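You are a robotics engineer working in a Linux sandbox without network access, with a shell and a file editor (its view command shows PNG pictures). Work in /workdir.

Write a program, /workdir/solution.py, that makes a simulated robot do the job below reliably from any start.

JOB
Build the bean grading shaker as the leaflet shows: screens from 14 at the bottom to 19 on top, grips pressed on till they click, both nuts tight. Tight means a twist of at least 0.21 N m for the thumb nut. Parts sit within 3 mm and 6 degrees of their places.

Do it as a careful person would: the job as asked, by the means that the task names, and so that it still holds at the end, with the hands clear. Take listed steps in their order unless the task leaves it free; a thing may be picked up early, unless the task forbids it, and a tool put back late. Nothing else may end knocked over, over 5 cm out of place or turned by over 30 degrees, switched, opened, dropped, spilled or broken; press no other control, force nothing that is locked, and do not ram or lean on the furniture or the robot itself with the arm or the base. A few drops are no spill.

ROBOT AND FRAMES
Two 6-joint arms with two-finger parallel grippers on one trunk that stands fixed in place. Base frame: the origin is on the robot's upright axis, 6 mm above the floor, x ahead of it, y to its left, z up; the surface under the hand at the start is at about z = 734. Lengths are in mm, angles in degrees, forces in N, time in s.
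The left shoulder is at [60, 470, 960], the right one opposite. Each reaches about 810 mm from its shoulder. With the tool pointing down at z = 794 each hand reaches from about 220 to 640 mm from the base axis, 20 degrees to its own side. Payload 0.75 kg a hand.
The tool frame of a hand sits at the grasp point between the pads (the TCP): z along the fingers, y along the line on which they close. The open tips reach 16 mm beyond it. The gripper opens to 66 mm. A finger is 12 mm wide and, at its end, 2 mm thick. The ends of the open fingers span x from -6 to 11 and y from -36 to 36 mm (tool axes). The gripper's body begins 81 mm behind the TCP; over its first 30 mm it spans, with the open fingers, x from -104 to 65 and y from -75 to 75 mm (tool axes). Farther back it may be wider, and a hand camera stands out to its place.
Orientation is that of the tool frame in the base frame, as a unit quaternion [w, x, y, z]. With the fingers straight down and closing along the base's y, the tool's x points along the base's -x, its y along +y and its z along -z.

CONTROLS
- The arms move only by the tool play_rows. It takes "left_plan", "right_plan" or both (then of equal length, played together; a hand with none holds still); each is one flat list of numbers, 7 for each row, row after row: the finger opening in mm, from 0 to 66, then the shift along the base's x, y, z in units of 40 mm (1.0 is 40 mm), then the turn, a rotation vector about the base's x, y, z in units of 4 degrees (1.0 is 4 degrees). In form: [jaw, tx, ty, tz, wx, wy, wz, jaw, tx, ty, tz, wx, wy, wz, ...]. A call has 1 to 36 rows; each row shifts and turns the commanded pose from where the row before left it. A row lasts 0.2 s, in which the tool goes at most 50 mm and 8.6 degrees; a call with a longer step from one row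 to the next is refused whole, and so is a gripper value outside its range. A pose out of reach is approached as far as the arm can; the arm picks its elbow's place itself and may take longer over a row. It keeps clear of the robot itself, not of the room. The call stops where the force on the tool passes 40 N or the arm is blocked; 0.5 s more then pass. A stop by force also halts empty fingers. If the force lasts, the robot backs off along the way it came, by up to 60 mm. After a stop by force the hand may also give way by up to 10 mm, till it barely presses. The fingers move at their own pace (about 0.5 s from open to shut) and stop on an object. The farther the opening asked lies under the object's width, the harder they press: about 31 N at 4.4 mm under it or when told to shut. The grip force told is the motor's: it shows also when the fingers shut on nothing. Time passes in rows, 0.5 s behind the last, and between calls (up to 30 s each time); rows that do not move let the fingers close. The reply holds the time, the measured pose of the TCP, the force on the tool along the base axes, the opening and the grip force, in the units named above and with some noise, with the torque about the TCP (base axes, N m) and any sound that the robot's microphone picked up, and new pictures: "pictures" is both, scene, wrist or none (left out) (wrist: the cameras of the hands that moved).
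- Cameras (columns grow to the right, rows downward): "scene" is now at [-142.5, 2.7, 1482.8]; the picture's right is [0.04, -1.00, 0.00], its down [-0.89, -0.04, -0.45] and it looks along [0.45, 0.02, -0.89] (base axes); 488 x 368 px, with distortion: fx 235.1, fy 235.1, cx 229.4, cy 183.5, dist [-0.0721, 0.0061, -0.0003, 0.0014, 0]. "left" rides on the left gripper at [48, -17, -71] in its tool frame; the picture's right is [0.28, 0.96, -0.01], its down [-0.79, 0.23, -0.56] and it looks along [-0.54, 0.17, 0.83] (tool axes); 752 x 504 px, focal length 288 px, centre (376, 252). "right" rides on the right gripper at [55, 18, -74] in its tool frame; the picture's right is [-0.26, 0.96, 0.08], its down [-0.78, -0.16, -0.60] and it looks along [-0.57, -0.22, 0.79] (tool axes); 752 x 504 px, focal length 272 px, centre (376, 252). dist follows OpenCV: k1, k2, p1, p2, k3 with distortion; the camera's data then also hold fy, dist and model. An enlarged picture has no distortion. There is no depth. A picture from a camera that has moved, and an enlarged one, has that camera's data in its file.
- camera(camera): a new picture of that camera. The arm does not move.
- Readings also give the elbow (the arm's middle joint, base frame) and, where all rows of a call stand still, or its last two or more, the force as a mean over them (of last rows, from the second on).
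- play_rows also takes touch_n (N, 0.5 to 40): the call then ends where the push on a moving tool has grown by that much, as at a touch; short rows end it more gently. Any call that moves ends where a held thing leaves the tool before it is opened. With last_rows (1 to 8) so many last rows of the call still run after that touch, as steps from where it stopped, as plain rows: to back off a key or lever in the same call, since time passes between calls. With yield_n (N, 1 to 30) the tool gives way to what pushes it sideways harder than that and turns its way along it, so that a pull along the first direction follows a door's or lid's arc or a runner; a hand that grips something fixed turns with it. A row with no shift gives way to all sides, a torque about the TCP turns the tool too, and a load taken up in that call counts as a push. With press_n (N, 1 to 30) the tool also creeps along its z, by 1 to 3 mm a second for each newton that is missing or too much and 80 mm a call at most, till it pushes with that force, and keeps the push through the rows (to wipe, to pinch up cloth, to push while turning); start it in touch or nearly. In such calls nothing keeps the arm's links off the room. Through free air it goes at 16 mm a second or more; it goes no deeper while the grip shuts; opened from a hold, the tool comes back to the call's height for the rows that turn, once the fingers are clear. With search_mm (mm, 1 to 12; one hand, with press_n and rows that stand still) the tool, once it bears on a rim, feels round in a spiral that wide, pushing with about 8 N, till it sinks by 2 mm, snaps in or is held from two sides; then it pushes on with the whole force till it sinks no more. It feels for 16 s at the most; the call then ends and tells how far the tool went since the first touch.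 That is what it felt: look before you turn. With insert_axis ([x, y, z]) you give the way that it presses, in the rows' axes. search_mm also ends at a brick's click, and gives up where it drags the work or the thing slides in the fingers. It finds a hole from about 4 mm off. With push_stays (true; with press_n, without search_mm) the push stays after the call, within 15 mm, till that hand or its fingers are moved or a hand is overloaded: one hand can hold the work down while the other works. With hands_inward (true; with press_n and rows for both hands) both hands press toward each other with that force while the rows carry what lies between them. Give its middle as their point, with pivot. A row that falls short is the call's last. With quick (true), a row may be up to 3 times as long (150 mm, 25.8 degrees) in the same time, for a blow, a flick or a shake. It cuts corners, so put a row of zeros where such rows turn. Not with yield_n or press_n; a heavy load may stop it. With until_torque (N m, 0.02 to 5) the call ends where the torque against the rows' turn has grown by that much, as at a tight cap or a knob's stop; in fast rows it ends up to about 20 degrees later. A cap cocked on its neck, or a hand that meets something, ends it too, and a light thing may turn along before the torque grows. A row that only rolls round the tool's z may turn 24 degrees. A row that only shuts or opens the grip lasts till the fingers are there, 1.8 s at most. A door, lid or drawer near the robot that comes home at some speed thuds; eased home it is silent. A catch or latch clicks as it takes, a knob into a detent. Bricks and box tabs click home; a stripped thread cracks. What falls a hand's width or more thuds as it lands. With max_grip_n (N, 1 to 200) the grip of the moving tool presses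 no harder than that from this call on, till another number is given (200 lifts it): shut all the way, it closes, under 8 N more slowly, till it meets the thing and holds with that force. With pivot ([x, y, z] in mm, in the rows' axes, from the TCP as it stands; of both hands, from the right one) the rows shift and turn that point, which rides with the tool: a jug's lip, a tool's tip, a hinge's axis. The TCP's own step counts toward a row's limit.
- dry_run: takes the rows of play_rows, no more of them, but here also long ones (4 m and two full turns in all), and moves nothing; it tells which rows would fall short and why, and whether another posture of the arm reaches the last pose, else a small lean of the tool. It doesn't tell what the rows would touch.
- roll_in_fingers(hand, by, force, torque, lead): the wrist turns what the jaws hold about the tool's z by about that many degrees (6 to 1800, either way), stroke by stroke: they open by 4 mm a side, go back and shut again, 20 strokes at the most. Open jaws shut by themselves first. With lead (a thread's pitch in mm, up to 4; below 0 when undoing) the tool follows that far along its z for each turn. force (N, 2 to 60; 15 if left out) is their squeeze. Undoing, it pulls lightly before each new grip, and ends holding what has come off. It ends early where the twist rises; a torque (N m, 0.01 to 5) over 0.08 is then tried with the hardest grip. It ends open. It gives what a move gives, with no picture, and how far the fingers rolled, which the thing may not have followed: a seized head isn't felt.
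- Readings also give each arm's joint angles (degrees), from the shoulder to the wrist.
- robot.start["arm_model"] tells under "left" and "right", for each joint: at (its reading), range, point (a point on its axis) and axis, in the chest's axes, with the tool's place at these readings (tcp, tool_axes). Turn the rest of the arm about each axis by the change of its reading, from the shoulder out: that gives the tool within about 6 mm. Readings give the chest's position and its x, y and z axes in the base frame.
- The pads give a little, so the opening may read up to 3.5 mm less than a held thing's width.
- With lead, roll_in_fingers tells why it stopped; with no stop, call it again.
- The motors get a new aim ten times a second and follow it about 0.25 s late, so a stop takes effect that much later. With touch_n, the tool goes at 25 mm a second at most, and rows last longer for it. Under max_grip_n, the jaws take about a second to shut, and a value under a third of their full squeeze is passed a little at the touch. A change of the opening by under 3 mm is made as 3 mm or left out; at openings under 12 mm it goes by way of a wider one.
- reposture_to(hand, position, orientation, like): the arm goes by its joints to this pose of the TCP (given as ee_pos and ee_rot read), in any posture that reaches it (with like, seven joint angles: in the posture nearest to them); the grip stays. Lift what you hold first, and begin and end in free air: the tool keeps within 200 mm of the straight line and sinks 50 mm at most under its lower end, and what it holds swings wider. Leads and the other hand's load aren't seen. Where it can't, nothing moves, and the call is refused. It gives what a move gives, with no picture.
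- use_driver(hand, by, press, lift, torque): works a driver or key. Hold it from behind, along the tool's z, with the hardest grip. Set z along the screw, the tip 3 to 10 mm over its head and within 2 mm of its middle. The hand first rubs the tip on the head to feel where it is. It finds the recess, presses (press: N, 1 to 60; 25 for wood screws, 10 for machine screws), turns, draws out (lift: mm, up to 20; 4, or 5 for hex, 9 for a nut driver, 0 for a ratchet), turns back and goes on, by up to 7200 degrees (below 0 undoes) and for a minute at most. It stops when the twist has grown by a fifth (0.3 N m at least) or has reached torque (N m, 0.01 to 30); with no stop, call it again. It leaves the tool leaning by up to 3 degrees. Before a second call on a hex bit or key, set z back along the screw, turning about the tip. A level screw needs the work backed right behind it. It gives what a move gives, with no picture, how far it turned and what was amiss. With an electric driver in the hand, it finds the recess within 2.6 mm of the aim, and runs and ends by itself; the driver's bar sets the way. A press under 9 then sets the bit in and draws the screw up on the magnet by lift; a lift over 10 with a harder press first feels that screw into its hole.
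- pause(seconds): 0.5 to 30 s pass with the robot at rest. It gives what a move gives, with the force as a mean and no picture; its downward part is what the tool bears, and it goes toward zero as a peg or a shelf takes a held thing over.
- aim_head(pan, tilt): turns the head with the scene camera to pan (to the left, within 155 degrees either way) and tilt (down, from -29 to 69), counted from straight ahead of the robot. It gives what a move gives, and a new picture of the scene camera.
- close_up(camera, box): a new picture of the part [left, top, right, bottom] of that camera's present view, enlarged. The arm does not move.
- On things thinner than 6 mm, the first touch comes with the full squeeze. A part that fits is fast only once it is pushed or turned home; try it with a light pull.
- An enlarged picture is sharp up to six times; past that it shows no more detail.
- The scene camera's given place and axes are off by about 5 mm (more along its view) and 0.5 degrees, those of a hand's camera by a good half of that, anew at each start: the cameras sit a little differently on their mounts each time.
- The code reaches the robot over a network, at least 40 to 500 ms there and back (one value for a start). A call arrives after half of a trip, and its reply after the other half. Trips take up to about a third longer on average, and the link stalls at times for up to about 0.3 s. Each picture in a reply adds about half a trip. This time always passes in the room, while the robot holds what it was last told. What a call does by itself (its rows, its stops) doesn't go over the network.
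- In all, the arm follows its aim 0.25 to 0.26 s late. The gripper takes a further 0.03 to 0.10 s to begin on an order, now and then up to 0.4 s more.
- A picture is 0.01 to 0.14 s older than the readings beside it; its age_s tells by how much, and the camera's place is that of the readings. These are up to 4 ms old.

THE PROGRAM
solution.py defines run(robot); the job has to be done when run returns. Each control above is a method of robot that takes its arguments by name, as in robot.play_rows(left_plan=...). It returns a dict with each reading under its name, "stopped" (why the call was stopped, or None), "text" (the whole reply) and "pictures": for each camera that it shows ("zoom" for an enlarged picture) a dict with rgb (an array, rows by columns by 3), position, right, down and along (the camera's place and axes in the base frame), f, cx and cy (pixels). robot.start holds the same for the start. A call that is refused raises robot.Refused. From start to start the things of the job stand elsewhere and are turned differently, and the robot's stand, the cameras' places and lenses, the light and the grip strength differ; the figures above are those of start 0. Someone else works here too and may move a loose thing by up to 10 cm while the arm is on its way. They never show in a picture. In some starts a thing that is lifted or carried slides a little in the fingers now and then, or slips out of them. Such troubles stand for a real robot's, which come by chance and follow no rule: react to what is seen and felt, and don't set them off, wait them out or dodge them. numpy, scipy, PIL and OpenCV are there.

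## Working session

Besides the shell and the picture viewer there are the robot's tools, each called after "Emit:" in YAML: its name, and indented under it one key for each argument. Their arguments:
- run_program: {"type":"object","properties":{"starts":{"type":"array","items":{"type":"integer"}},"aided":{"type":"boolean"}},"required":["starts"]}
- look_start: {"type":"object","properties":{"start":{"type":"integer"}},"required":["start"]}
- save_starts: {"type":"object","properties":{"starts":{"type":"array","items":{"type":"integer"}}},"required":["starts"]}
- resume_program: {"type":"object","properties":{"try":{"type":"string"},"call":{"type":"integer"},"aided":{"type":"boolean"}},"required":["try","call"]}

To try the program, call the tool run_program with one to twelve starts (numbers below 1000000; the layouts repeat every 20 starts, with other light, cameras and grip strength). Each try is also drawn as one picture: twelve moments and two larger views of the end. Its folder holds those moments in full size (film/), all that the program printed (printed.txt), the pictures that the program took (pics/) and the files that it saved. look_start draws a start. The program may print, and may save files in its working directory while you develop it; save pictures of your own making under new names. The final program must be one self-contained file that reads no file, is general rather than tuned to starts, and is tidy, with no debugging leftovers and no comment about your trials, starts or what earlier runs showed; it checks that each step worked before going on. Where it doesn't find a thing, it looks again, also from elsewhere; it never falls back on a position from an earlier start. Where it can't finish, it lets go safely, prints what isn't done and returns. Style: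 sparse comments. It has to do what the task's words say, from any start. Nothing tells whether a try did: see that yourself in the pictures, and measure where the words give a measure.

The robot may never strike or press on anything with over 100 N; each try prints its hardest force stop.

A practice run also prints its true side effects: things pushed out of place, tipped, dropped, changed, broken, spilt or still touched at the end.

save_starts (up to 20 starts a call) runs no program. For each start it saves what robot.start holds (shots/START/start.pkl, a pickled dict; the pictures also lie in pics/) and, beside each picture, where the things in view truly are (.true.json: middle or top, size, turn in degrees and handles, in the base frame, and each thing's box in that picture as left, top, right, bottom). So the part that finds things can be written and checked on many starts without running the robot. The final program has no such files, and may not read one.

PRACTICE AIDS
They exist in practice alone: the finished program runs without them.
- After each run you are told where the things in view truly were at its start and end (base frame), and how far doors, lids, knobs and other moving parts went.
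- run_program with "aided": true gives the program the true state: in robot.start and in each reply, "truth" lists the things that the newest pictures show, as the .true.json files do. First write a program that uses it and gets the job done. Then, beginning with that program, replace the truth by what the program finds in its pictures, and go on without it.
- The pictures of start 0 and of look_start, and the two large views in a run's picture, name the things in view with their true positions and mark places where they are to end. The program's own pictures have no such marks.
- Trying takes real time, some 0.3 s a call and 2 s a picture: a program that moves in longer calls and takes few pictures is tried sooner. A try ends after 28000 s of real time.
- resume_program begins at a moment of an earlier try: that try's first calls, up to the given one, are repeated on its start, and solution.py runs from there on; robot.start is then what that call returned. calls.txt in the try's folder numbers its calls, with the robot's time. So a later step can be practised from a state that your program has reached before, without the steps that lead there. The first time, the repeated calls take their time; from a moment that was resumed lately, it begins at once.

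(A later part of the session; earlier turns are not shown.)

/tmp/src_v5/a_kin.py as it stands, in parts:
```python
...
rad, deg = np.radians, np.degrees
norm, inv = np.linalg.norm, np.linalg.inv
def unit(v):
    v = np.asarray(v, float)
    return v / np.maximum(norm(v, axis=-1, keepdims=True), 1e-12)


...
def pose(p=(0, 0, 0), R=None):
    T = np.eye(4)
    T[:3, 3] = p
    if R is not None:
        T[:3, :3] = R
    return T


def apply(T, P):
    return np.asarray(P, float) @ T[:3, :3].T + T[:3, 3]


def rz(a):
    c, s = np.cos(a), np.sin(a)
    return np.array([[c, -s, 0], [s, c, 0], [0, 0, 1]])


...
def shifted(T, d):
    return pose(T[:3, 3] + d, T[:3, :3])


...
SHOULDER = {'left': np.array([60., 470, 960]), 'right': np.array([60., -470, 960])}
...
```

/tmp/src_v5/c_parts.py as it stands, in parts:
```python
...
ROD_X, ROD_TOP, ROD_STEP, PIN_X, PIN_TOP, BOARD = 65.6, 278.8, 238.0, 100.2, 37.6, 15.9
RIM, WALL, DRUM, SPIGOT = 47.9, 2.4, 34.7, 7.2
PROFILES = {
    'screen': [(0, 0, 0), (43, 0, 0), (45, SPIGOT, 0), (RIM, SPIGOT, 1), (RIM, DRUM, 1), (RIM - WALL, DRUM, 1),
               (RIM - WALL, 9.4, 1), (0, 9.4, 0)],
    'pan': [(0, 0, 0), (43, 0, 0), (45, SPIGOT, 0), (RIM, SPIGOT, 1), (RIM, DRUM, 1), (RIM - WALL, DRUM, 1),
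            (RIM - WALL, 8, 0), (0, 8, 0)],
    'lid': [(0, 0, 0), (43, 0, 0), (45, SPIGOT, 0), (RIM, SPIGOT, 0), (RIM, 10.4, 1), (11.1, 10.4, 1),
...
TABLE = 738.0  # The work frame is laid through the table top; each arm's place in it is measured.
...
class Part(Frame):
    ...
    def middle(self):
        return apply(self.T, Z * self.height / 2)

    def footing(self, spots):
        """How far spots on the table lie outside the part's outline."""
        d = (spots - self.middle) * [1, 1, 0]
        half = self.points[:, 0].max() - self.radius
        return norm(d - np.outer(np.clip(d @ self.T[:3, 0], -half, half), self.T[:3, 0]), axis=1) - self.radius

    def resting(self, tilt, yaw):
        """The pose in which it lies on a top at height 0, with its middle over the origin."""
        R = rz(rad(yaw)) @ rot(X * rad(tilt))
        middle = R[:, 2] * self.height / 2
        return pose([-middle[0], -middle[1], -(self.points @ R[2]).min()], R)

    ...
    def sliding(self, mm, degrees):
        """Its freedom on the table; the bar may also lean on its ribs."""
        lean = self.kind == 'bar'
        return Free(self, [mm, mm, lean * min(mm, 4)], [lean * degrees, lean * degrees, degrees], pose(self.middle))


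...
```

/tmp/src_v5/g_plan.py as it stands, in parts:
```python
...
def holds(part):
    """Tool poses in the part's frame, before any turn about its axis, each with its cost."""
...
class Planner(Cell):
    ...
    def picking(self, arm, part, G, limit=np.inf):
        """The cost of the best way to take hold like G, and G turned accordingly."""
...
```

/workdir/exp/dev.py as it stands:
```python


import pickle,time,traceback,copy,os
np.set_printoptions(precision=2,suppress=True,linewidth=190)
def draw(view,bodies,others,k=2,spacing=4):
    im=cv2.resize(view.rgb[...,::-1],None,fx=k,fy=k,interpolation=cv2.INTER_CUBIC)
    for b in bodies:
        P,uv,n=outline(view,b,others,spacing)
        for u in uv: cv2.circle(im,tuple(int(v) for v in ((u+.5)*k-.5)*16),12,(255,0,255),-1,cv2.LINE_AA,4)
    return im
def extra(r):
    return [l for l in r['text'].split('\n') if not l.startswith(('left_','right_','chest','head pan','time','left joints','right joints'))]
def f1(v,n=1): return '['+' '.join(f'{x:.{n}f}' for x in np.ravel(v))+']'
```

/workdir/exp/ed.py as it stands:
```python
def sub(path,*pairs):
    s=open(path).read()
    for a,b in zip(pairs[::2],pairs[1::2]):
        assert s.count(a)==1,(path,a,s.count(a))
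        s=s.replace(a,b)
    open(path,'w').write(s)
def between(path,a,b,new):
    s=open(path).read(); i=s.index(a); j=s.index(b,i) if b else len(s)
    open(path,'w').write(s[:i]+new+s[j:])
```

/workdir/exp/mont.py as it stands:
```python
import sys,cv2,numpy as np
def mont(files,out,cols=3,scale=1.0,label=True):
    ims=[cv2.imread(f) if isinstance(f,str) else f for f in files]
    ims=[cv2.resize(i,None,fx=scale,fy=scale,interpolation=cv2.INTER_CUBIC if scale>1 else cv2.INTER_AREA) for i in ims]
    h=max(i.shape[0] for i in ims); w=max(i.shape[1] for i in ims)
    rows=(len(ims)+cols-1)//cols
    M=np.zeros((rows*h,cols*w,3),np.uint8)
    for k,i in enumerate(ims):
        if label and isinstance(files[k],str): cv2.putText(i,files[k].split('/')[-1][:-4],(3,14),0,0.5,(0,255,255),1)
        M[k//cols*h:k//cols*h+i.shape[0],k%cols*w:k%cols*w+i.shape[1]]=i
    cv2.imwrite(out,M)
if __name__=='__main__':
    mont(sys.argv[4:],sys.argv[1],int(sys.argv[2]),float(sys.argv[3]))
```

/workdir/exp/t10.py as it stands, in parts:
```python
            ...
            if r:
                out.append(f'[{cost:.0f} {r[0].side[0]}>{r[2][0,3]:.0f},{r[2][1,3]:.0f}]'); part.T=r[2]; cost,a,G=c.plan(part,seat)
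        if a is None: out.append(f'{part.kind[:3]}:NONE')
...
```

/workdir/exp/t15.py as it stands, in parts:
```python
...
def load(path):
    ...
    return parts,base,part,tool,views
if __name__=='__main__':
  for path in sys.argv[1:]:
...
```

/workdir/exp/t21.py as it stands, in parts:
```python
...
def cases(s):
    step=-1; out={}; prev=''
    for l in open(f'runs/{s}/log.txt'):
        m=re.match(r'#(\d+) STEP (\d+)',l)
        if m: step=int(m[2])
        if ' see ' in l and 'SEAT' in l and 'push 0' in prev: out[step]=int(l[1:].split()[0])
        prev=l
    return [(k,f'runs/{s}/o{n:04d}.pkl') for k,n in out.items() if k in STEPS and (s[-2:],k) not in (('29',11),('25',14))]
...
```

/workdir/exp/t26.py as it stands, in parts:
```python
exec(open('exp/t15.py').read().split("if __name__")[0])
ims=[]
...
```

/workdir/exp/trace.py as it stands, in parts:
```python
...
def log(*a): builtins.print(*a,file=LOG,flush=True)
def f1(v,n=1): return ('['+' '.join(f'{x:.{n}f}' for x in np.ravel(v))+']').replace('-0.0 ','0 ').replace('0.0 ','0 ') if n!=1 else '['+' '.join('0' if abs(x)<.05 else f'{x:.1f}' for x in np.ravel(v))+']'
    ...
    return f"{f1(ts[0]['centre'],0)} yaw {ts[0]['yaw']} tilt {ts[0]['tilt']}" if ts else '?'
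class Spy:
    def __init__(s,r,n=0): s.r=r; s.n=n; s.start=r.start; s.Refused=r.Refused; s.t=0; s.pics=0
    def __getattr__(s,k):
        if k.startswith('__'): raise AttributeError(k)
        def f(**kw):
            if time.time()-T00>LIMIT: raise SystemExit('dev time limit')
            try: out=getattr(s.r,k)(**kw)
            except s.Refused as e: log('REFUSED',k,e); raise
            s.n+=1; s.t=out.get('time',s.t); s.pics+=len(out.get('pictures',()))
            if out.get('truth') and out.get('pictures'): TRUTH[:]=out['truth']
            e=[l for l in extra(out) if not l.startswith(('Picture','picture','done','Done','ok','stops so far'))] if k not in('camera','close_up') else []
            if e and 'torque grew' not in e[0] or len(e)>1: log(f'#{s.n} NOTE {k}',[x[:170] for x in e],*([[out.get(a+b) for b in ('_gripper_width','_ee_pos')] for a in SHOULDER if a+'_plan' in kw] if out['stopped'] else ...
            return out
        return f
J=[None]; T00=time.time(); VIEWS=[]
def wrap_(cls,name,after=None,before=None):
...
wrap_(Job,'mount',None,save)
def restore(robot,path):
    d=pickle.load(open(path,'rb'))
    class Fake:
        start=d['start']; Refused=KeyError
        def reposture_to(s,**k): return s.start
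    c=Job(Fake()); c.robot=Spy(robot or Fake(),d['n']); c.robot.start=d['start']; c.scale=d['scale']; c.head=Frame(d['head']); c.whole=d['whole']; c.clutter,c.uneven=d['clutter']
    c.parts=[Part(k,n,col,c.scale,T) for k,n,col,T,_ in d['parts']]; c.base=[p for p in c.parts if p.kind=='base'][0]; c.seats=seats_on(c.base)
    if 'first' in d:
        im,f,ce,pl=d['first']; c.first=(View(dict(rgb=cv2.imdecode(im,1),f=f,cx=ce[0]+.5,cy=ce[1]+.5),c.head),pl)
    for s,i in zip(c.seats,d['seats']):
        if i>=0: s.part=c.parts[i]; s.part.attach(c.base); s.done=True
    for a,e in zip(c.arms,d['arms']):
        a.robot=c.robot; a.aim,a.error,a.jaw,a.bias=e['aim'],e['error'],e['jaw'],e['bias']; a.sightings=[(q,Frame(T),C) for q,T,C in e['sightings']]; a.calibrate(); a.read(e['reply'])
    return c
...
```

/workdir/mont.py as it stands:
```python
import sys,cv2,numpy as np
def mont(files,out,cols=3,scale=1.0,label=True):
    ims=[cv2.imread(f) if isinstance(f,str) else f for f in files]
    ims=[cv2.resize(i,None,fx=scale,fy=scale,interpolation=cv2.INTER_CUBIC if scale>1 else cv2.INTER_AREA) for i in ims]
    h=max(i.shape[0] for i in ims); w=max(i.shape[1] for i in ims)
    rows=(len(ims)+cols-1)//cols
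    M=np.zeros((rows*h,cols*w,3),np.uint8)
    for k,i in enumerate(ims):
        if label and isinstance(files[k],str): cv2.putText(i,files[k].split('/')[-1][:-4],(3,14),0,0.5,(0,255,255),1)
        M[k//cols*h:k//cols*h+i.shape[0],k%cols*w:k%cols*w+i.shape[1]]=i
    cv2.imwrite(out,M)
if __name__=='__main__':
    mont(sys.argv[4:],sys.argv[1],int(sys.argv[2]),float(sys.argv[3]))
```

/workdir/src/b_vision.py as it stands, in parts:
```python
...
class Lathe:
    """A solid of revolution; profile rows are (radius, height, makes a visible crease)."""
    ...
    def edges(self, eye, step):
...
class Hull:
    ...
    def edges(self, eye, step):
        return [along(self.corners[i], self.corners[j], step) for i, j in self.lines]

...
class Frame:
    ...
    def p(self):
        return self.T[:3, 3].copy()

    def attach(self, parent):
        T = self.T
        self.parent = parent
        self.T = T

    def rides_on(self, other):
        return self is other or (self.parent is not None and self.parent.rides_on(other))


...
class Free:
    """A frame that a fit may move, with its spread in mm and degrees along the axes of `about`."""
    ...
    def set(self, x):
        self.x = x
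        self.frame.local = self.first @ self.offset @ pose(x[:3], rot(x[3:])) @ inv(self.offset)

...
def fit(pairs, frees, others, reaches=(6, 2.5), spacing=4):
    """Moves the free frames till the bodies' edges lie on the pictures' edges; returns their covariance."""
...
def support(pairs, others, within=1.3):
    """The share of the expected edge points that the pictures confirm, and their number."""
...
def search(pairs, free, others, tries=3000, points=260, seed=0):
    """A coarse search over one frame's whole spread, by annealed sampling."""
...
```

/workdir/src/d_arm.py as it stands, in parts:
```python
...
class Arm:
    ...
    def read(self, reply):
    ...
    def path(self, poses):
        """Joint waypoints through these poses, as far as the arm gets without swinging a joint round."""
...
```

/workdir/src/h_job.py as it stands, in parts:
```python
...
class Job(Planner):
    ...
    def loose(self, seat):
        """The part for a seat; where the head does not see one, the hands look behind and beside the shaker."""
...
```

View /workdir/runs/030_start38/o0174.jpg

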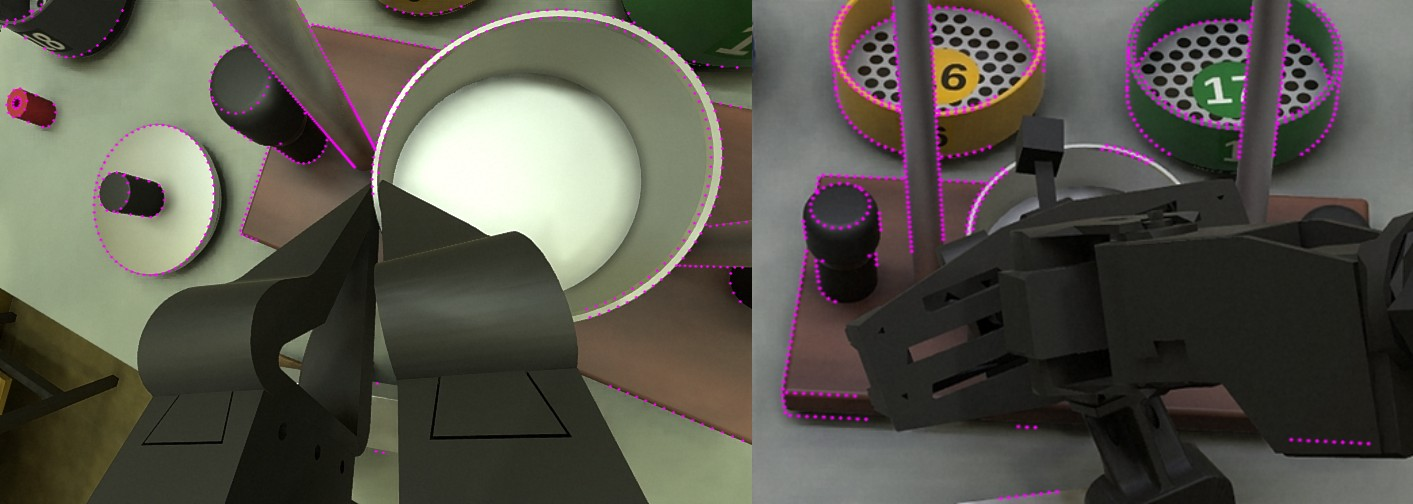

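```bash
cd /workdir && sed -n '1,/__name__/p' exp/t15.py; cat exp/off.py | head -20; cat > exp/t31.py <<'E'
exec(open('exp/t15.py').read().split("if __name__")[0])
import re
# floor edge of the pan while it stands on the table (pose well known)
res=[]
for d in sorted(glob.glob('runs/0[23][058]_start*')):
    for f in sorted(glob.glob(d+'/o0[012]*.pkl'))[:14]:
        parts,base,part,tool,views=load(f)
        pan=[p for p in parts if p.kind=='pan']
        if not pan or abs(pan[0].p[2]-TABLE)>.2: continue
        pan=pan[0]; v=views[0]
        if v.size[0]<700 or norm(v.p-pan.p)>200: continue
        if support([(v,pan)],parts)[1]<100: continue
        fit([(v,pan)],[Free(pan,[2,2,1],0)],parts)
        row=[]
        for z in np.arange(1,13,.5):
            pr=np.array(PROFILES['pan'],float); pr[:,2]=0; pr[-2:,1]=z; pr[-2,2]=1
            s=Lathe(pr*[pan.scale,pan.scale,1]); s.edges=lambda e,st,s=s:Lathe.edges(s,e,st)[:1]; pan.shapes=[s]
            row.append(support([(v,pan)],parts,.8))
        row=np.array(row)
        if row[:,1].min()>25: res.append(row[:,0])
res=np.array(res); print(len(res),dict(zip(np.arange(1,13,.5).tolist(),res.mean(0).round(2).tolist())))
E
OPENBLAS_NUM_THREADS=1 timeout 550 python3 exp/t31.py
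```

```text
import glob,sys
exec(''.join(open(f).read() for f in sorted(glob.glob('src/*.py')))+open('exp/dev.py').read())
def load(path):
    d=pickle.load(open(path,'rb'))
    parts=[Part(k,n,c,d['scale'],T) for k,n,c,T in d['parts']]
    base=[p for p in parts if p.kind=='base'][0]; part=parts[d['i']]
    links=[Frame(T,None,[Hull(c) for c in cs]) for T,cs in d['links']]
    tool=links[0 if d['side']=='left' else 4]
    for p in parts:
        if p is not base and p is not part and base.footing(p.p[None])[0]<0: p.attach(base)
    views=[View(dict(rgb=cv2.imdecode(im,1),f=f,cx=c[0]+.5,cy=c[1]+.5),Frame(T),links) for im,f,c,T in d['views']]
    for v in views:
        if v.p[0]>0: v.parent.attach(tool)
    return parts,base,part,tool,views
if __name__=='__main__':
import glob,sys
for f in sorted(glob.glob('src/*.py'))+['exp/dev.py']: exec(compile(open(f).read(),f,'exec'))
from mont import mont
STS=[20,21,2,3,4,5,7,8,9,10,11,12,13,15,16,17,18,19]
def load(st):
    log=pickle.load(open(glob.glob(f'runs/00[78]_start{st}/log.pkl')[0],'rb'))
    head=Frame(camera_pose([r for t,r in log if t=='head'][0]['pictures']['scene']))
    return log,head,stitch([View(r['pictures']['zoom'],head) for t,r in log if t=='tile']),pickle.load(open(f'exp/truth/truth{st}.pkl','rb'))/workdir/exp/t31.py:21: RuntimeWarning: Mean of empty slice.
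  res=np.array(res); print(len(res),dict(zip(np.arange(1,13,.5).tolist(),res.mean(0).round(2).tolist())))
numpy/_core/_methods.py:144: RuntimeWarning: invalid value encountered in scalar divide
  ret = ret.dtype.type(ret / rcount)
Traceback (most recent call last):
  File "/workdir/exp/t31.py", line 21, in <module>
    res=np.array(res); print(len(res),dict(zip(np.arange(1,13,.5).tolist(),res.mean(0).round(2).tolist())))
                                           ~~~^^^^^^^^^^^^^^^^^^^^^^^^^^^^^^^^^^^^^^^^^^^^^^^^^^^^^^^^^^^
TypeError: 'float' object is not iterable
```

```bash
cd /workdir && sed -i 's/>200: continue/>330: continue/; s/<100: continue/<50: continue/; s/row\[:,1\].min()>25/row[8:,1].min()>10/' exp/t31.py && OPENBLAS_NUM_THREADS=1 timeout 550 python3 exp/t31.py
```

```text
/workdir/exp/t31.py:21: RuntimeWarning: Mean of empty slice.
  res=np.array(res); print(len(res),dict(zip(np.arange(1,13,.5).tolist(),res.mean(0).round(2).tolist())))
numpy/_core/_methods.py:144: RuntimeWarning: invalid value encountered in scalar divide
  ret = ret.dtype.type(ret / rcount)
Traceback (most recent call last):
  File "/workdir/exp/t31.py", line 21, in <module>
    res=np.array(res); print(len(res),dict(zip(np.arange(1,13,.5).tolist(),res.mean(0).round(2).tolist())))
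                                           ~~~^^^^^^^^^^^^^^^^^^^^^^^^^^^^^^^^^^^^^^^^^^^^^^^^^^^^^^^^^^^
TypeError: 'float' object is not iterable
```

```bash
cd /workdir && cat > /tmp/t.py <<'E'
exec(open('exp/t15.py').read().split("if __name__")[0])
for f in sorted(glob.glob('runs/030_start38/o0[01]*.pkl'))[:12]:
    parts,base,part,tool,views=load(f); pan=[p for p in parts if p.kind=='pan'][0]; v=views[0]
    print(f[-9:],part.kind,pan.p,v.size,round(norm(v.p-pan.p)),support([(v,pan)],parts))
E
python3 /tmp/t.py
```

```text
o0053.pkl grip [ 413.96 -216.2   738.  ] [752 504] 420 (np.float64(0.921875), 64)
o0057.pkl grip [ 413.96 -216.2   738.  ] [752 504] 414 (np.float64(0.9298245614035088), 57)
o0063.pkl grip [ 413.96 -216.2   738.  ] [752 504] 407 (np.float64(0.9259259259259259), 54)
o0069.pkl grip [ 413.96 -216.2   738.  ] [752 504] 382 (0.0, 0)
o0099.pkl grip [ 413.96 -216.2   738.  ] [752 504] 137 (0.0, 0)
o0103.pkl grip [ 413.96 -216.2   738.  ] [752 504] 116 (0.0, 0)
o0111.pkl grip [ 413.96 -216.2   738.  ] [752 504] 108 (0.0, 0)
o0116.pkl grip [ 413.96 -216.2   738.  ] [752 504] 113 (0.0, 0)
o0125.pkl grip [ 413.96 -216.2   738.  ] [752 504] 94 (0.0, 0)
o0131.pkl grip [ 413.96 -216.2   738.  ] [752 504] 205 (0.0, 0)
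o0156.pkl pan [ 417.5  -214.33  792.65] [752 504] 129 (np.float64(0.7239263803680982), 326)
o0159.pkl pan [384.85  -4.15 802.16] [752 504] 129 (np.float64(0.7258566978193146), 321)
```

```bash
cd /workdir && cat > exp/t31.py <<'E'
exec(open('exp/t15.py').read().split("if __name__")[0])
kind=sys.argv[1]; cases=[]
for d in sorted(glob.glob('runs/0[23][058]_start*')):
    n=0
    for f in sorted(glob.glob(d+'/o0[123]*.pkl')):
        D=pickle.load(open(f,'rb'))
        if D['parts'][D['i']][0]==kind and len(D['views'])==2 and D['side']:
            n+=1
            if n==2: cases.append(load(f)); break
print(len(cases))
def trial(wall,z,outer=RIM):
    out=[]
    for parts,base,p,tool,views in cases:
        T=p.T; pr=np.array(PROFILES[kind],float); pr[5:7,0]=outer-wall; pr[3:5,0]=outer
        if z: pr[-2:,1]=z; pr[-2,2]=1
        p.shapes=[Lathe(pr*[p.scale,p.scale,1])]
        fit([(v,p) for v in views],[Free(p,3,4,pose(p.middle))],parts,(11,4,2.5))
        out.append([support([(v,p)],parts,.7)[0] for v in views]); p.T=T
    return np.mean(out,0).round(2)
z0=0 if kind=='pan' else 9.4
print('wall',[(w,trial(w,z0)) for w in (1.2,1.5,1.8,2.1,2.4,2.7)])
if kind=='pan': print('floor',[(z,trial(1.6,z)) for z in (2,4,6,7,8,9,10,11)])
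E
export OPENBLAS_NUM_THREADS=1; (python3 exp/t31.py pan > /tmp/a.txt 2>&1 & python3 exp/t31.py screen > /tmp/b.txt 2>&1; wait); cat /tmp/a.txt /tmp/b.txt | sed 's/array//g'
```

```text
17
wall [(1.2, ([0.56, 0.55])), (1.5, ([0.65, 0.72])), (1.8, ([0.72, 0.75])), (2.1, ([0.66, 0.72])), (2.4, ([0.56, 0.69])), (2.7, ([0.54, 0.57]))]
floor [(2, ([0.67, 0.74])), (4, ([0.68, 0.73])), (6, ([0.7 , 0.76])), (7, ([0.64, 0.74])), (8, ([0.65, 0.76])), (9, ([0.57, 0.71])), (10, ([0.56, 0.75])), (11, ([0.58, 0.66]))]
17
wall [(1.2, ([0.56, 0.44])), (1.5, ([0.6 , 0.51])), (1.8, ([0.68, 0.55])), (2.1, ([0.69, 0.65])), (2.4, ([0.64, 0.68])), (2.7, ([0.61, 0.63]))]
```

```bash
cd /workdir && cat > exp/t32.py <<'E'
exec(open('exp/t31.py').read().split("z0=0")[0])
ims=[]; res=[]; zs=np.arange(2,12,.5)
for parts,base,p,tool,views in cases:
    pr=np.array(PROFILES['pan'],float); pr[5:7,0]=RIM-1.8
    p.shapes=[Lathe(pr*[p.scale,p.scale,1])]
    fit([(v,p) for v in views],[Free(p,3,4,pose(p.middle))],parts,(11,4,2.5))
    n=support([(views[1],p)],parts)[1]
    if n<200: continue
    row=[]
    for z in zs:
        s=Lathe(np.array([(RIM,z,0),(RIM,DRUM,0),(RIM-1.8,DRUM,0),(RIM-1.8,z,1)])*[p.scale,p.scale,1]); s.edges=lambda e,st,s=s:Lathe.edges(s,e,st)[:1]; p.shapes=[s]
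        row.append([support([(v,p)],parts,.8)[0] for v in views])
    row=np.array(row); print(n,zs[row.argmax(0)],row.max(0),end=' | ')
E
OPENBLAS_NUM_THREADS=1 python3 exp/t32.py pan
```

```text
17
206 [11.5  7. ] [0.47 0.95] | 
```

```bash
cd /workdir && cat > exp/t32.py <<'E'
exec(open('exp/t31.py').read().split("z0=0")[0])
zs=np.arange(3,10,.5); R=[]
for parts,base,p,tool,views in cases:
    row=[]; T=p.T
    for z in zs:
        p.T=T
        p.shapes=[Lathe(np.array([(RIM,z,0),(RIM,DRUM,1),(RIM-1.8,DRUM,1),(RIM-1.8,z,1)])*[p.scale,p.scale,1])]
        fit([(v,p) for v in views],[Free(p,3,4,pose(p.middle))],parts,(11,4,2.5))
        row.append([support([(v,p)],parts,.5)[0] for v in views])
    row=np.array(row); R.append(row); print(zs[row[:,0].argmax(0)],row[:,0].max(0).round(2),end=' | ')
print(); print(zs); print(np.mean(R,0).T)
E
OPENBLAS_NUM_THREADS=1 python3 exp/t32.py pan
```

```text
17
4.5 0.63 | 8.5 0.76 | 9.5 0.58 | 3.5 0.63 | 9.0 0.49 | 9.5 0.58 | 8.5 0.37 | 9.0 0.52 | 8.5 0.64 | 8.0 0.81 | 9.0 0.83 | 8.0 0.9 | 8.5 0.56 | 8.0 0.67 | 8.0 0.91 | 8.5 0.86 | 8.5 0.86 | 
[3.  3.5 4.  4.5 5.  5.5 6.  6.5 7.  7.5 8.  8.5 9.  9.5]
[[0.56 0.55 0.57 0.58 0.58 0.59 0.58 0.58 0.58 0.59 0.63 0.63 0.5  0.51]
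 [0.54 0.51 0.56 0.57 0.59 0.61 0.62 0.61 0.61 0.57 0.64 0.64 0.61 0.62]]
```

```bash
cd /workdir && cat > exp/t33.py <<'E'
exec(open('exp/t15.py').read().split("if __name__")[0])
for d,lo,hi in ((sys.argv[1],int(sys.argv[2]),int(sys.argv[3])),):
    cases=[load(f) for f in sorted(glob.glob(f'runs/{d}/o0*.pkl')) if lo<=int(f[-8:-4])<=hi]
    for wall,z in ((2.4,0),(1.8,0),(1.8,8.3)):
        out=[]
        for parts,base,p,tool,views in cases:
            pr=np.array(PROFILES['pan'],float); pr[5:7,0]=RIM-wall
            if z: pr[-2:,1]=z; pr[-2,2]=1
            p.shapes=[Lathe(pr*[p.scale,p.scale,1])]; p.attach(tool)
            fr=[Free(tool,2,.5,views[0].T),Free(p,3,[4,9,4],pose(p.middle,tool.T[:3,:3])),base.sliding(1.5,.7)]
            fit(list(product(views,parts)),fr,parts,(11,4,2.5))
            out.append([*(p.p-base.p-17.4*Z*p.scale),*deg(p.T[:2,2]),support([(views[0],p)],parts,1)[0]])
            for f in fr: f.set(np.zeros(6))
        print(wall,z); print(np.array(out).T.round(1))
E
export OPENBLAS_NUM_THREADS=1; (python3 exp/t33.py 030_start38 163 240 > /tmp/a.txt 2>&1 & python3 exp/t33.py 030_start49 173 202 > /tmp/b.txt 2>&1; wait); cat /tmp/a.txt /tmp/b.txt
```

```text
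2.4 0
[[-0.   1.   0.8  0.3  2.9 -0.7  0.3  1.  -1.5 -0.7  2.7  3.2 -2.9  2.5]
 [-0.4  0.2  0.2  0.2 -0.1  2.3 -0.2  0.8 -0.1  0.3 -1.   1.1  0.3  0.2]
 [16.2  1.6  3.  12.1  4.4 14.5  3.3  3.5 11.2  6.8 17.   6.4 12.   4.5]
 [-0.7  0.   0.5 -0.6 -1.4 -1.7 -0.2 -3.1 -1.5 -2.  -0.7 -1.   0.5 -1.3]
 [-0.4 -0.   1.2  0.   0.9 -2.2  0.1  0.  -1.7 -1.1  0.1  1.4 -1.1  0.7]
 [ 0.5  0.6  0.6  0.6  0.6  0.6  0.6  0.6  0.6  0.6  0.6  0.6  0.6  0.6]]
1.8 0
[[ 0.   1.   1.1  0.4  3.3 -0.6  0.6  1.1 -1.4 -0.6  2.8  3.6 -2.9  2.8]
 [-0.6  0.1  0.4  0.   0.1  2.2  0.   0.6 -0.3  0.2 -1.2  1.2  0.1  0.4]
 [16.   1.2  2.2 11.9  3.7 14.2  2.6  3.2 11.   6.5 16.8  5.6 11.6  3.8]
 [-1.4 -1.7 -2.8 -1.8 -4.6 -2.7 -3.6 -4.2 -2.5 -3.2 -1.4 -4.2 -0.8 -4.7]
 [-0.2  0.4  0.9  0.1  0.6 -2.1 -0.4  0.3 -1.6 -0.9  0.2  1.1 -0.7  0.5]
 [ 1.   1.   1.   1.   1.   1.   1.   1.   1.   1.   1.   1.   1.   1. ]]
1.8 8.3
[[ 0.   1.1  1.2  0.4  3.4 -0.6  0.6  1.1 -1.4 -0.6  2.8  3.6 -2.8  2.9]
 [-0.6  0.1  0.4  0.   0.1  2.1 -0.   0.6 -0.3  0.2 -1.2  1.2  0.1  0.4]
 [16.   1.2  2.2 11.8  3.6 14.2  2.6  3.2 10.9  6.5 16.8  5.6 11.6  3.7]
 [-1.6 -1.9 -3.1 -2.  -4.8 -2.9 -3.8 -4.3 -2.7 -3.3 -1.5 -4.4 -1.  -4.9]
 [-0.1  0.4  0.9  0.2  0.7 -2.  -0.3  0.4 -1.6 -0.8  0.3  1.2 -0.7  0.5]
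 [ 1.   1.   1.   1.   1.   1.   1.   1.   1.   1.   1.   1.   1.   1. ]]
2.4 0
[[ 1.9  1.7 -2.1  0.  -0.7  0.8]
 [ 0.6  0.9 -1.2  1.8 -0.6 -2.8]
 [11.4  4.4 15.1  4.8 14.8  7.1]
 [ 0.3 -1.6  2.7 -1.5  3.2  0.4]
 [-2.  -2.5  1.  -1.8  1.6  1. ]
 [ 0.8  0.8  0.8  0.7  0.8  0.3]]
1.8 0
[[ 0.7  1.  -3.  -0.9 -1.8 -2.1]
 [-0.2  0.5 -1.8  1.3 -1.3 -2.7]
 [12.1  4.6 15.7  5.4 15.5  6.7]
 [-0.7 -2.4  1.9 -2.3  2.3 -1.3]
 [-0.7 -1.5  2.1 -0.8  3.   4.4]
 [ 0.9  0.9  0.9  0.9  0.9  1. ]]
1.8 8.3
[[-2.8 -1.4 -6.2 -3.1 -4.7 -1.5]
 [-1.8 -0.4 -3.2  0.7 -2.4 -2.4]
 [15.7  7.  19.3  7.7 18.8  6.1]
 [-0.  -1.3  2.3 -1.2  2.9 -1.3]
 [ 1.7 -0.1  4.5  0.3  5.   3.9]
 [ 0.9  0.9  0.9  0.9  0.9  0.9]]
```

```bash
cd /workdir && python3 - <<'E'
import re,glob,numpy as np,collections
exec(open('exp/ed.py').read())
sub('src/c_parts.py',"""(RIM, DRUM, 1), (RIM - WALL, DRUM, 1),
            (RIM - WALL, 8, 0), (0, 8, 0)],""","""(RIM, DRUM, 1), (46.1, DRUM, 1),
            (46.1, 8.3, 0), (0, 8.3, 0)],""","47.9, 2.4, 34.7","47.9, 2.2, 34.7")
cnt=collections.defaultdict(list)
for d in sorted(glob.glob('runs/0[23][058]_start*/log.txt')):
    if '020' in d: continue
    for blk in open(d).read().split(' STEP ')[1:]:
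        k=int(blk.split()[0]); blk=blk.split('SWEEP')[0].split('SITS')[0]
        S=[[float(x) for x in (m[0]+' '+m[1]).split()] for m in re.findall(r'see .*SEAT \[(.*?)\] \[(.*?)\]',blk)]
        cnt[k].append(len(S))
        if 3<=k<=9 and len(S)>2: print(d[5:16],k,' '.join('(%.1f,%.1f z%.0f t%.1f,%.1f)'%tuple(s) for s in S[:8]))
for k in cnt: print(k,cnt[k])
E
```

```text
025_start25 6 (-1.0,1.1 z14 t0.1,0.0) (1.2,0.1 z2 t0.2,1.7) (0.9,1.3 z2 t-0.5,0.9)
025_start29 7 (-1.6,1.0 z16 t0.5,-0.4) (-0.8,-0.8 z8 t-1.1,-0.1) (-1.5,1.0 z12 t0.2,-0.1) (-1.0,0.5 z8 t-0.2,0.1) (0.3,-0.1 z12 t0.1,0.0) (0.7,0.3 z8 t-0.5,0.3) (-2.4,-0.1 z15 t0.4,-0.4) (-0.8,0.0 z8 t-0.6,0.3)
028_start54 4 (0.5,-0.5 z16 t-0.3,-0.1) (1.1,0.9 z8 t-0.3,-0.7) (0.1,-0.4 z15 t-0.2,0.3) (-0.5,0.1 z1 t-0.1,-0.4)
028_start54 5 (-0.8,-0.3 z17 t0.1,-0.5) (1.1,-0.7 z4 t-0.5,0.6) (1.6,-1.1 z4 t-1.3,0.0) (0.7,-0.2 z14 t-0.1,-0.4) (1.9,0.0 z3 t0.2,3.1) (-0.6,-0.5 z17 t0.2,0.1) (-0.1,-0.5 z1 t-0.2,1.0)
0 [0, 10, 4, 0, 4, 4, 4, 4, 4, 4, 0, 0, 8, 0, 10, 4, 4, 4, 4, 4, 4]
1 [0, 0, 4, 4, 10, 6, 4, 4, 0, 4, 4, 4, 0, 4, 4, 6, 4, 4]
2 [2, 4, 3, 2, 0, 2, 5, 2, 3, 3, 12, 5, 2, 5, 16, 2, 6]
3 [2, 2, 2, 2, 2, 2, 2, 2, 2, 2, 2, 2, 2, 0, 2, 2, 2]
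4 [2, 2, 2, 2, 2, 2, 2, 2, 2, 2, 2, 4, 2, 2, 2, 2, 2]
5 [2, 2, 2, 2, 2, 2, 2, 2, 0, 2, 2, 7, 2, 2, 2, 2, 2]
6 [2, 2, 3, 2, 2, 2, 2, 2, 2, 2, 2, 2, 2, 2, 2, 2, 2]
7 [2, 2, 2, 2, 13, 2, 2, 2, 2, 2, 2, 2, 2, 2, 2, 2, 2]
8 [2, 2, 2, 2, 2, 2, 2, 2, 2, 2, 2, 2, 2, 2, 2, 2, 2]
9 [2, 2, 2, 2, 2, 2, 2, 0, 2, 2, 2, 2, 2, 2, 2, 2, 2]
10 [3, 3, 3, 3, 14, 4, 3, 3, 7, 4, 4, 3, 3, 4, 4, 6, 4]
11 [3, 3, 3, 5, 8, 3, 3, 3, 3, 3, 3, 3, 3, 3, 3, 3, 3]
12 [3, 3, 3, 3, 5, 3, 3, 3, 3, 3, 3, 3, 3, 3, 3, 3]
13 [5, 9, 3, 3, 3, 3, 3, 3, 3, 5, 5, 3, 3, 13, 3, 5]
14 [0, 3, 3, 3, 3, 9, 3, 3, 3, 3, 3, 3, 3, 3, 3]
```

```bash
cd /workdir && cat > exp/t34.py <<'E'
import glob,sys,os
os.chdir('/tmp')
for f in sorted(glob.glob('/workdir/src/*.py'))+['/workdir/exp/dev.py']: exec(compile(open(f).read(),f,'exec'))
src=open('/workdir/exp/trace.py').read()
exec(src[src.index('class Spy'):src.index('J=[None]')]+src[src.index('def restore'):src.index('def sv1')]); T00=time.time()
def pickcost(c,part): return min(c.picking(a,part,G)[0] for (_,G),a in product(holds(part),c.arms))
if __name__=='__main__':
  rng=np.random.default_rng(int(sys.argv[1])); 
  ds=sorted(glob.glob('/workdir/runs/0[23][058]_start*/step12.pkl'))[int(sys.argv[1])::2]
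  for d in ds:
    for k in (0,1,0,1,0,1,3,4,5,6,7,8,9,10,11,12,13,14):
        f=d.replace('step12',f'step{k}')
        if not os.path.exists(f): continue
        c=restore(None,f); seat=c.seats[k]
        found=[p for p in c.parts if p.name==seat.name and p.parent is None]
        if not found: continue
        part=c.loose(seat); T=part.T; m=part.middle
        for _ in range(300):
            a=rng.uniform(0,7); part.T=pose(m+rz(a)@X*rng.uniform(40,100),rz(rad(rng.uniform(-60,60))))@pose(-m)@T
            P=apply(part.T,part.points)
            if min(p.footing(P).min() for p in c.parts if p is not part)>10 and cdist(P[::5,:2],c.uneven[:,:2]).min()>10 and part.middle[0]<700 and part.middle[0]>280 and min(norm(part.middle[:2]-s[:2]) for s in SHOULDER.values())<730: break
        else: continue
        cost=pickcost(c,part); out=''
        if cost>30:
            all_=c.parts; fix=[]
            for o in all_:
                if o is not part and o.parent is None and norm(o.middle-part.middle)<260:
                    c.parts=[p for p in all_ if not p.rides_on(o)]
                    if pickcost(c,part)<12: fix.append(o.name)
            c.parts=[part]; out=f'{f1(part.middle[:2],0)} axis {deg(np.arctan2(*part.T[1::-1,2])):.0f} alone {pickcost(c,part):.1f} fix {fix}'
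        print(d[-14:-11],k,part.kind,f'{cost:.0f}',out,flush=True)
E
export OPENBLAS_NUM_THREADS=1; (timeout 560 python3 exp/t34.py 0 > /tmp/a.txt 2>&1 & timeout 560 python3 exp/t34.py 1 > /tmp/b.txt 2>&1; wait); cat /tmp/a.txt /tmp/b.txt | awk '{n[$3]++; if($4=="inf") f[$3]++} END{for(k in n) print k,f[k]+0,n[k]}'; cat /tmp/a.txt /tmp/b.txt | grep -E "fix|Error"
```

```text
screen 1 96
nut 0 30
buffer 0 32
lid 0 16
grip 2 94
t54 1 grip inf [398 -221] axis 40 alone 0.0 fix ['catch pan']
t37 0 grip inf [312 298] axis 11 alone inf fix []
t24 5 screen inf [631 -32] axis -83 alone 1.8 fix ['base']
```

```bash
cd /workdir && cat > exp/t35.py <<'E'
__name__='x'
exec(open('/workdir/exp/t34.py').read())
c=restore(None,'/workdir/runs/030_start33/step1.pkl'); seat=c.seats[1]; part=c.loose(seat)
d=pickle.load(open('/workdir/runs/030_start33/o0100.pkl','rb')) if os.path.exists('/workdir/runs/030_start33/o0100.pkl') else None
print(sorted(os.listdir('/workdir/runs/030_start33')))
print(part.middle,part.p)
mid=part.middle+[53,-68,0]; ax=unit((mid-[496,-338,0])*[1,1,0]); yaw=deg(np.arctan2(ax[1],ax[0]))+90
part.T=shifted(part.resting(84,yaw),[*mid[:2],TABLE]); print(part.p,ax,pickcost(c,part))
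all_=c.parts
for o in all_:
    if o is not part and o.parent is None and norm(o.middle-part.middle)<260:
        c.parts=[p for p in all_ if not p.rides_on(o)]; print(o.name,f1(o.p[:2],0),round(o.footing(apply(part.T,part.points)).min()),round(pickcost(c,part),1))
E
OPENBLAS_NUM_THREADS=1 python3 exp/t35.py; python3 -c "
import cv2
im=cv2.imread('runs/030_start33/r0094.jpg'); cv2.imwrite('/tmp/v.jpg',im[130:480,700:1250])"
```

```text
['calls.txt', 'end.jpg', 'film', 'film.png', 'log.txt', 'o0051.jpg', 'o0051.pkl', 'o0055.jpg', 'o0055.pkl', 'o0062.jpg', 'o0062.pkl', 'o0068.jpg', 'o0068.pkl', 'o0083.jpg', 'o0083.pkl', 'o0085.jpg', 'o0085.pkl', 'pics', 'printed.txt', 'r0094.jpg', 'solution.py', 'step0.pkl', 'step1.pkl', 'survey.jpg']
[ 464.95 -259.43  753.11] [ 440.79 -257.8   750.57]
[ 496.13 -337.94  750.57] [0.9  0.43 0.  ] inf
screen 15 [521 -403] 9 1.4
screen 17 [608 -134] 138 inf
screen 19 [566 -258] 9 8.2
lid [371 -317] 71 inf
buffer [679 -320] 124 inf
thumb nut [601 -366] 54 inf
```

View /tmp/v.jpg

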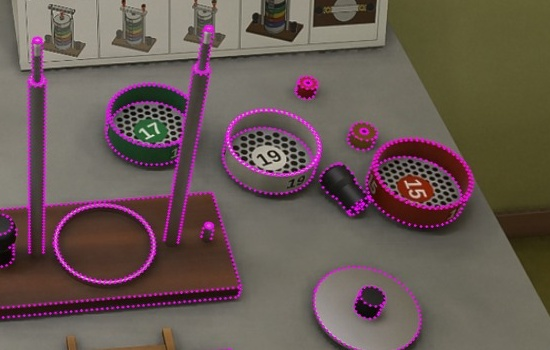

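```bash
cd /workdir && f(){ awk -F'[# ]+' -v a=$2 -v b=$3 '$2>=a && $2<=b' runs/$1/log.txt | grep -E "see|shut|NOTE|settle" | sed -E 's/ base \[[^]]*\]//; s/tool \[[^]]*\]\[[^]]*\]//; s/.stopped in.*measured one.//' | cut -c1-125; }; f 030_start37 208 216; f 028_start33 264 268; echo; python3 - <<'E'
import re,glob,numpy as np,collections
R=collections.defaultdict(list)
for d in sorted(glob.glob('runs/0[23][058]_start*/log.txt')):
    if '020' in d: continue
    for blk in open(d).read().split(' STEP ')[1:]:
        k=int(blk.split()[0])
        if not 3<=k<=8: continue
        for b in blk.split('PICK')[1:]:
            lean=abs(int(re.search(r'\] [lr] (-?\d+)',b)[1]))
            if 'shut' not in b: continue
            S=[np.linalg.norm([float(x) for x in m.split()]) for m in re.findall(r'see .* part \[.*?\]\[(.*?)\] base',b.split('shut')[1])[:3]]
            if len(S)==3: R[lean//8*8].append(S)
for k in sorted(R): print(k,len(R[k]),np.mean(R[k],0).round(1),np.max(R[k],0).round(1))
E
```

```text
#212  settle 1 [0.5 -0.1 0.7][0 -0.1 -0.1] q [-22 54 76 -60 67 124] b 0.3
#213  shut 1.3 31.1
#215 see 0.86  part [0.1 -0.4 -0.5][0.7 0 0] 
#216 NOTE play_rows [] [0.0, [488.8, 47.2, 912.2]]
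#266  settle 1 [0.4 -0.6 1.6][-0.4 0 0.2] q [-22 56 69 -77 43 105] b 0.4
#267  shut 1.4 30.8
#268 NOTE play_rows [] [0.0, [597.4, 115.2, 844.0]]

0 13 [0.5 0.5 0.5] [0.9 1.1 1. ]
16 2 [1.1 0.4 0.2] [1.5 0.5 0.3]
24 2 [1.  0.8 0.4] [1.2 1.2 0.6]
32 12 [0.8 0.8 0.3] [1.5 3.8 1.1]
40 45 [1.4 1.  0.6] [4.2 3.5 2.3]
48 10 [1.  0.4 0.3] [1.6 1.  1.2]
56 21 [1.2 0.5 0.4] [3.8 1.5 2.5]
```

```bash
cd /workdir && ls src && wc -l src/*.py && cat mk.sh && cat src/0*.py | head -700
```

```text
a_kin.py
b_vision.py
c_parts.py
d_arm.py
e_find.py
f_cell.py
g_plan.py
h_job.py
  119 src/a_kin.py
  337 src/b_vision.py
  136 src/c_parts.py
  229 src/d_arm.py
  155 src/e_find.py
  186 src/f_cell.py
  309 src/g_plan.py
  369 src/h_job.py
 1840 total
cat src/*.py exp/dev.py exp/trace.py exp/$1.py > solution.py && python3 -m py_compile solution.pycat: 'src/0*.py': No such file or directory
```

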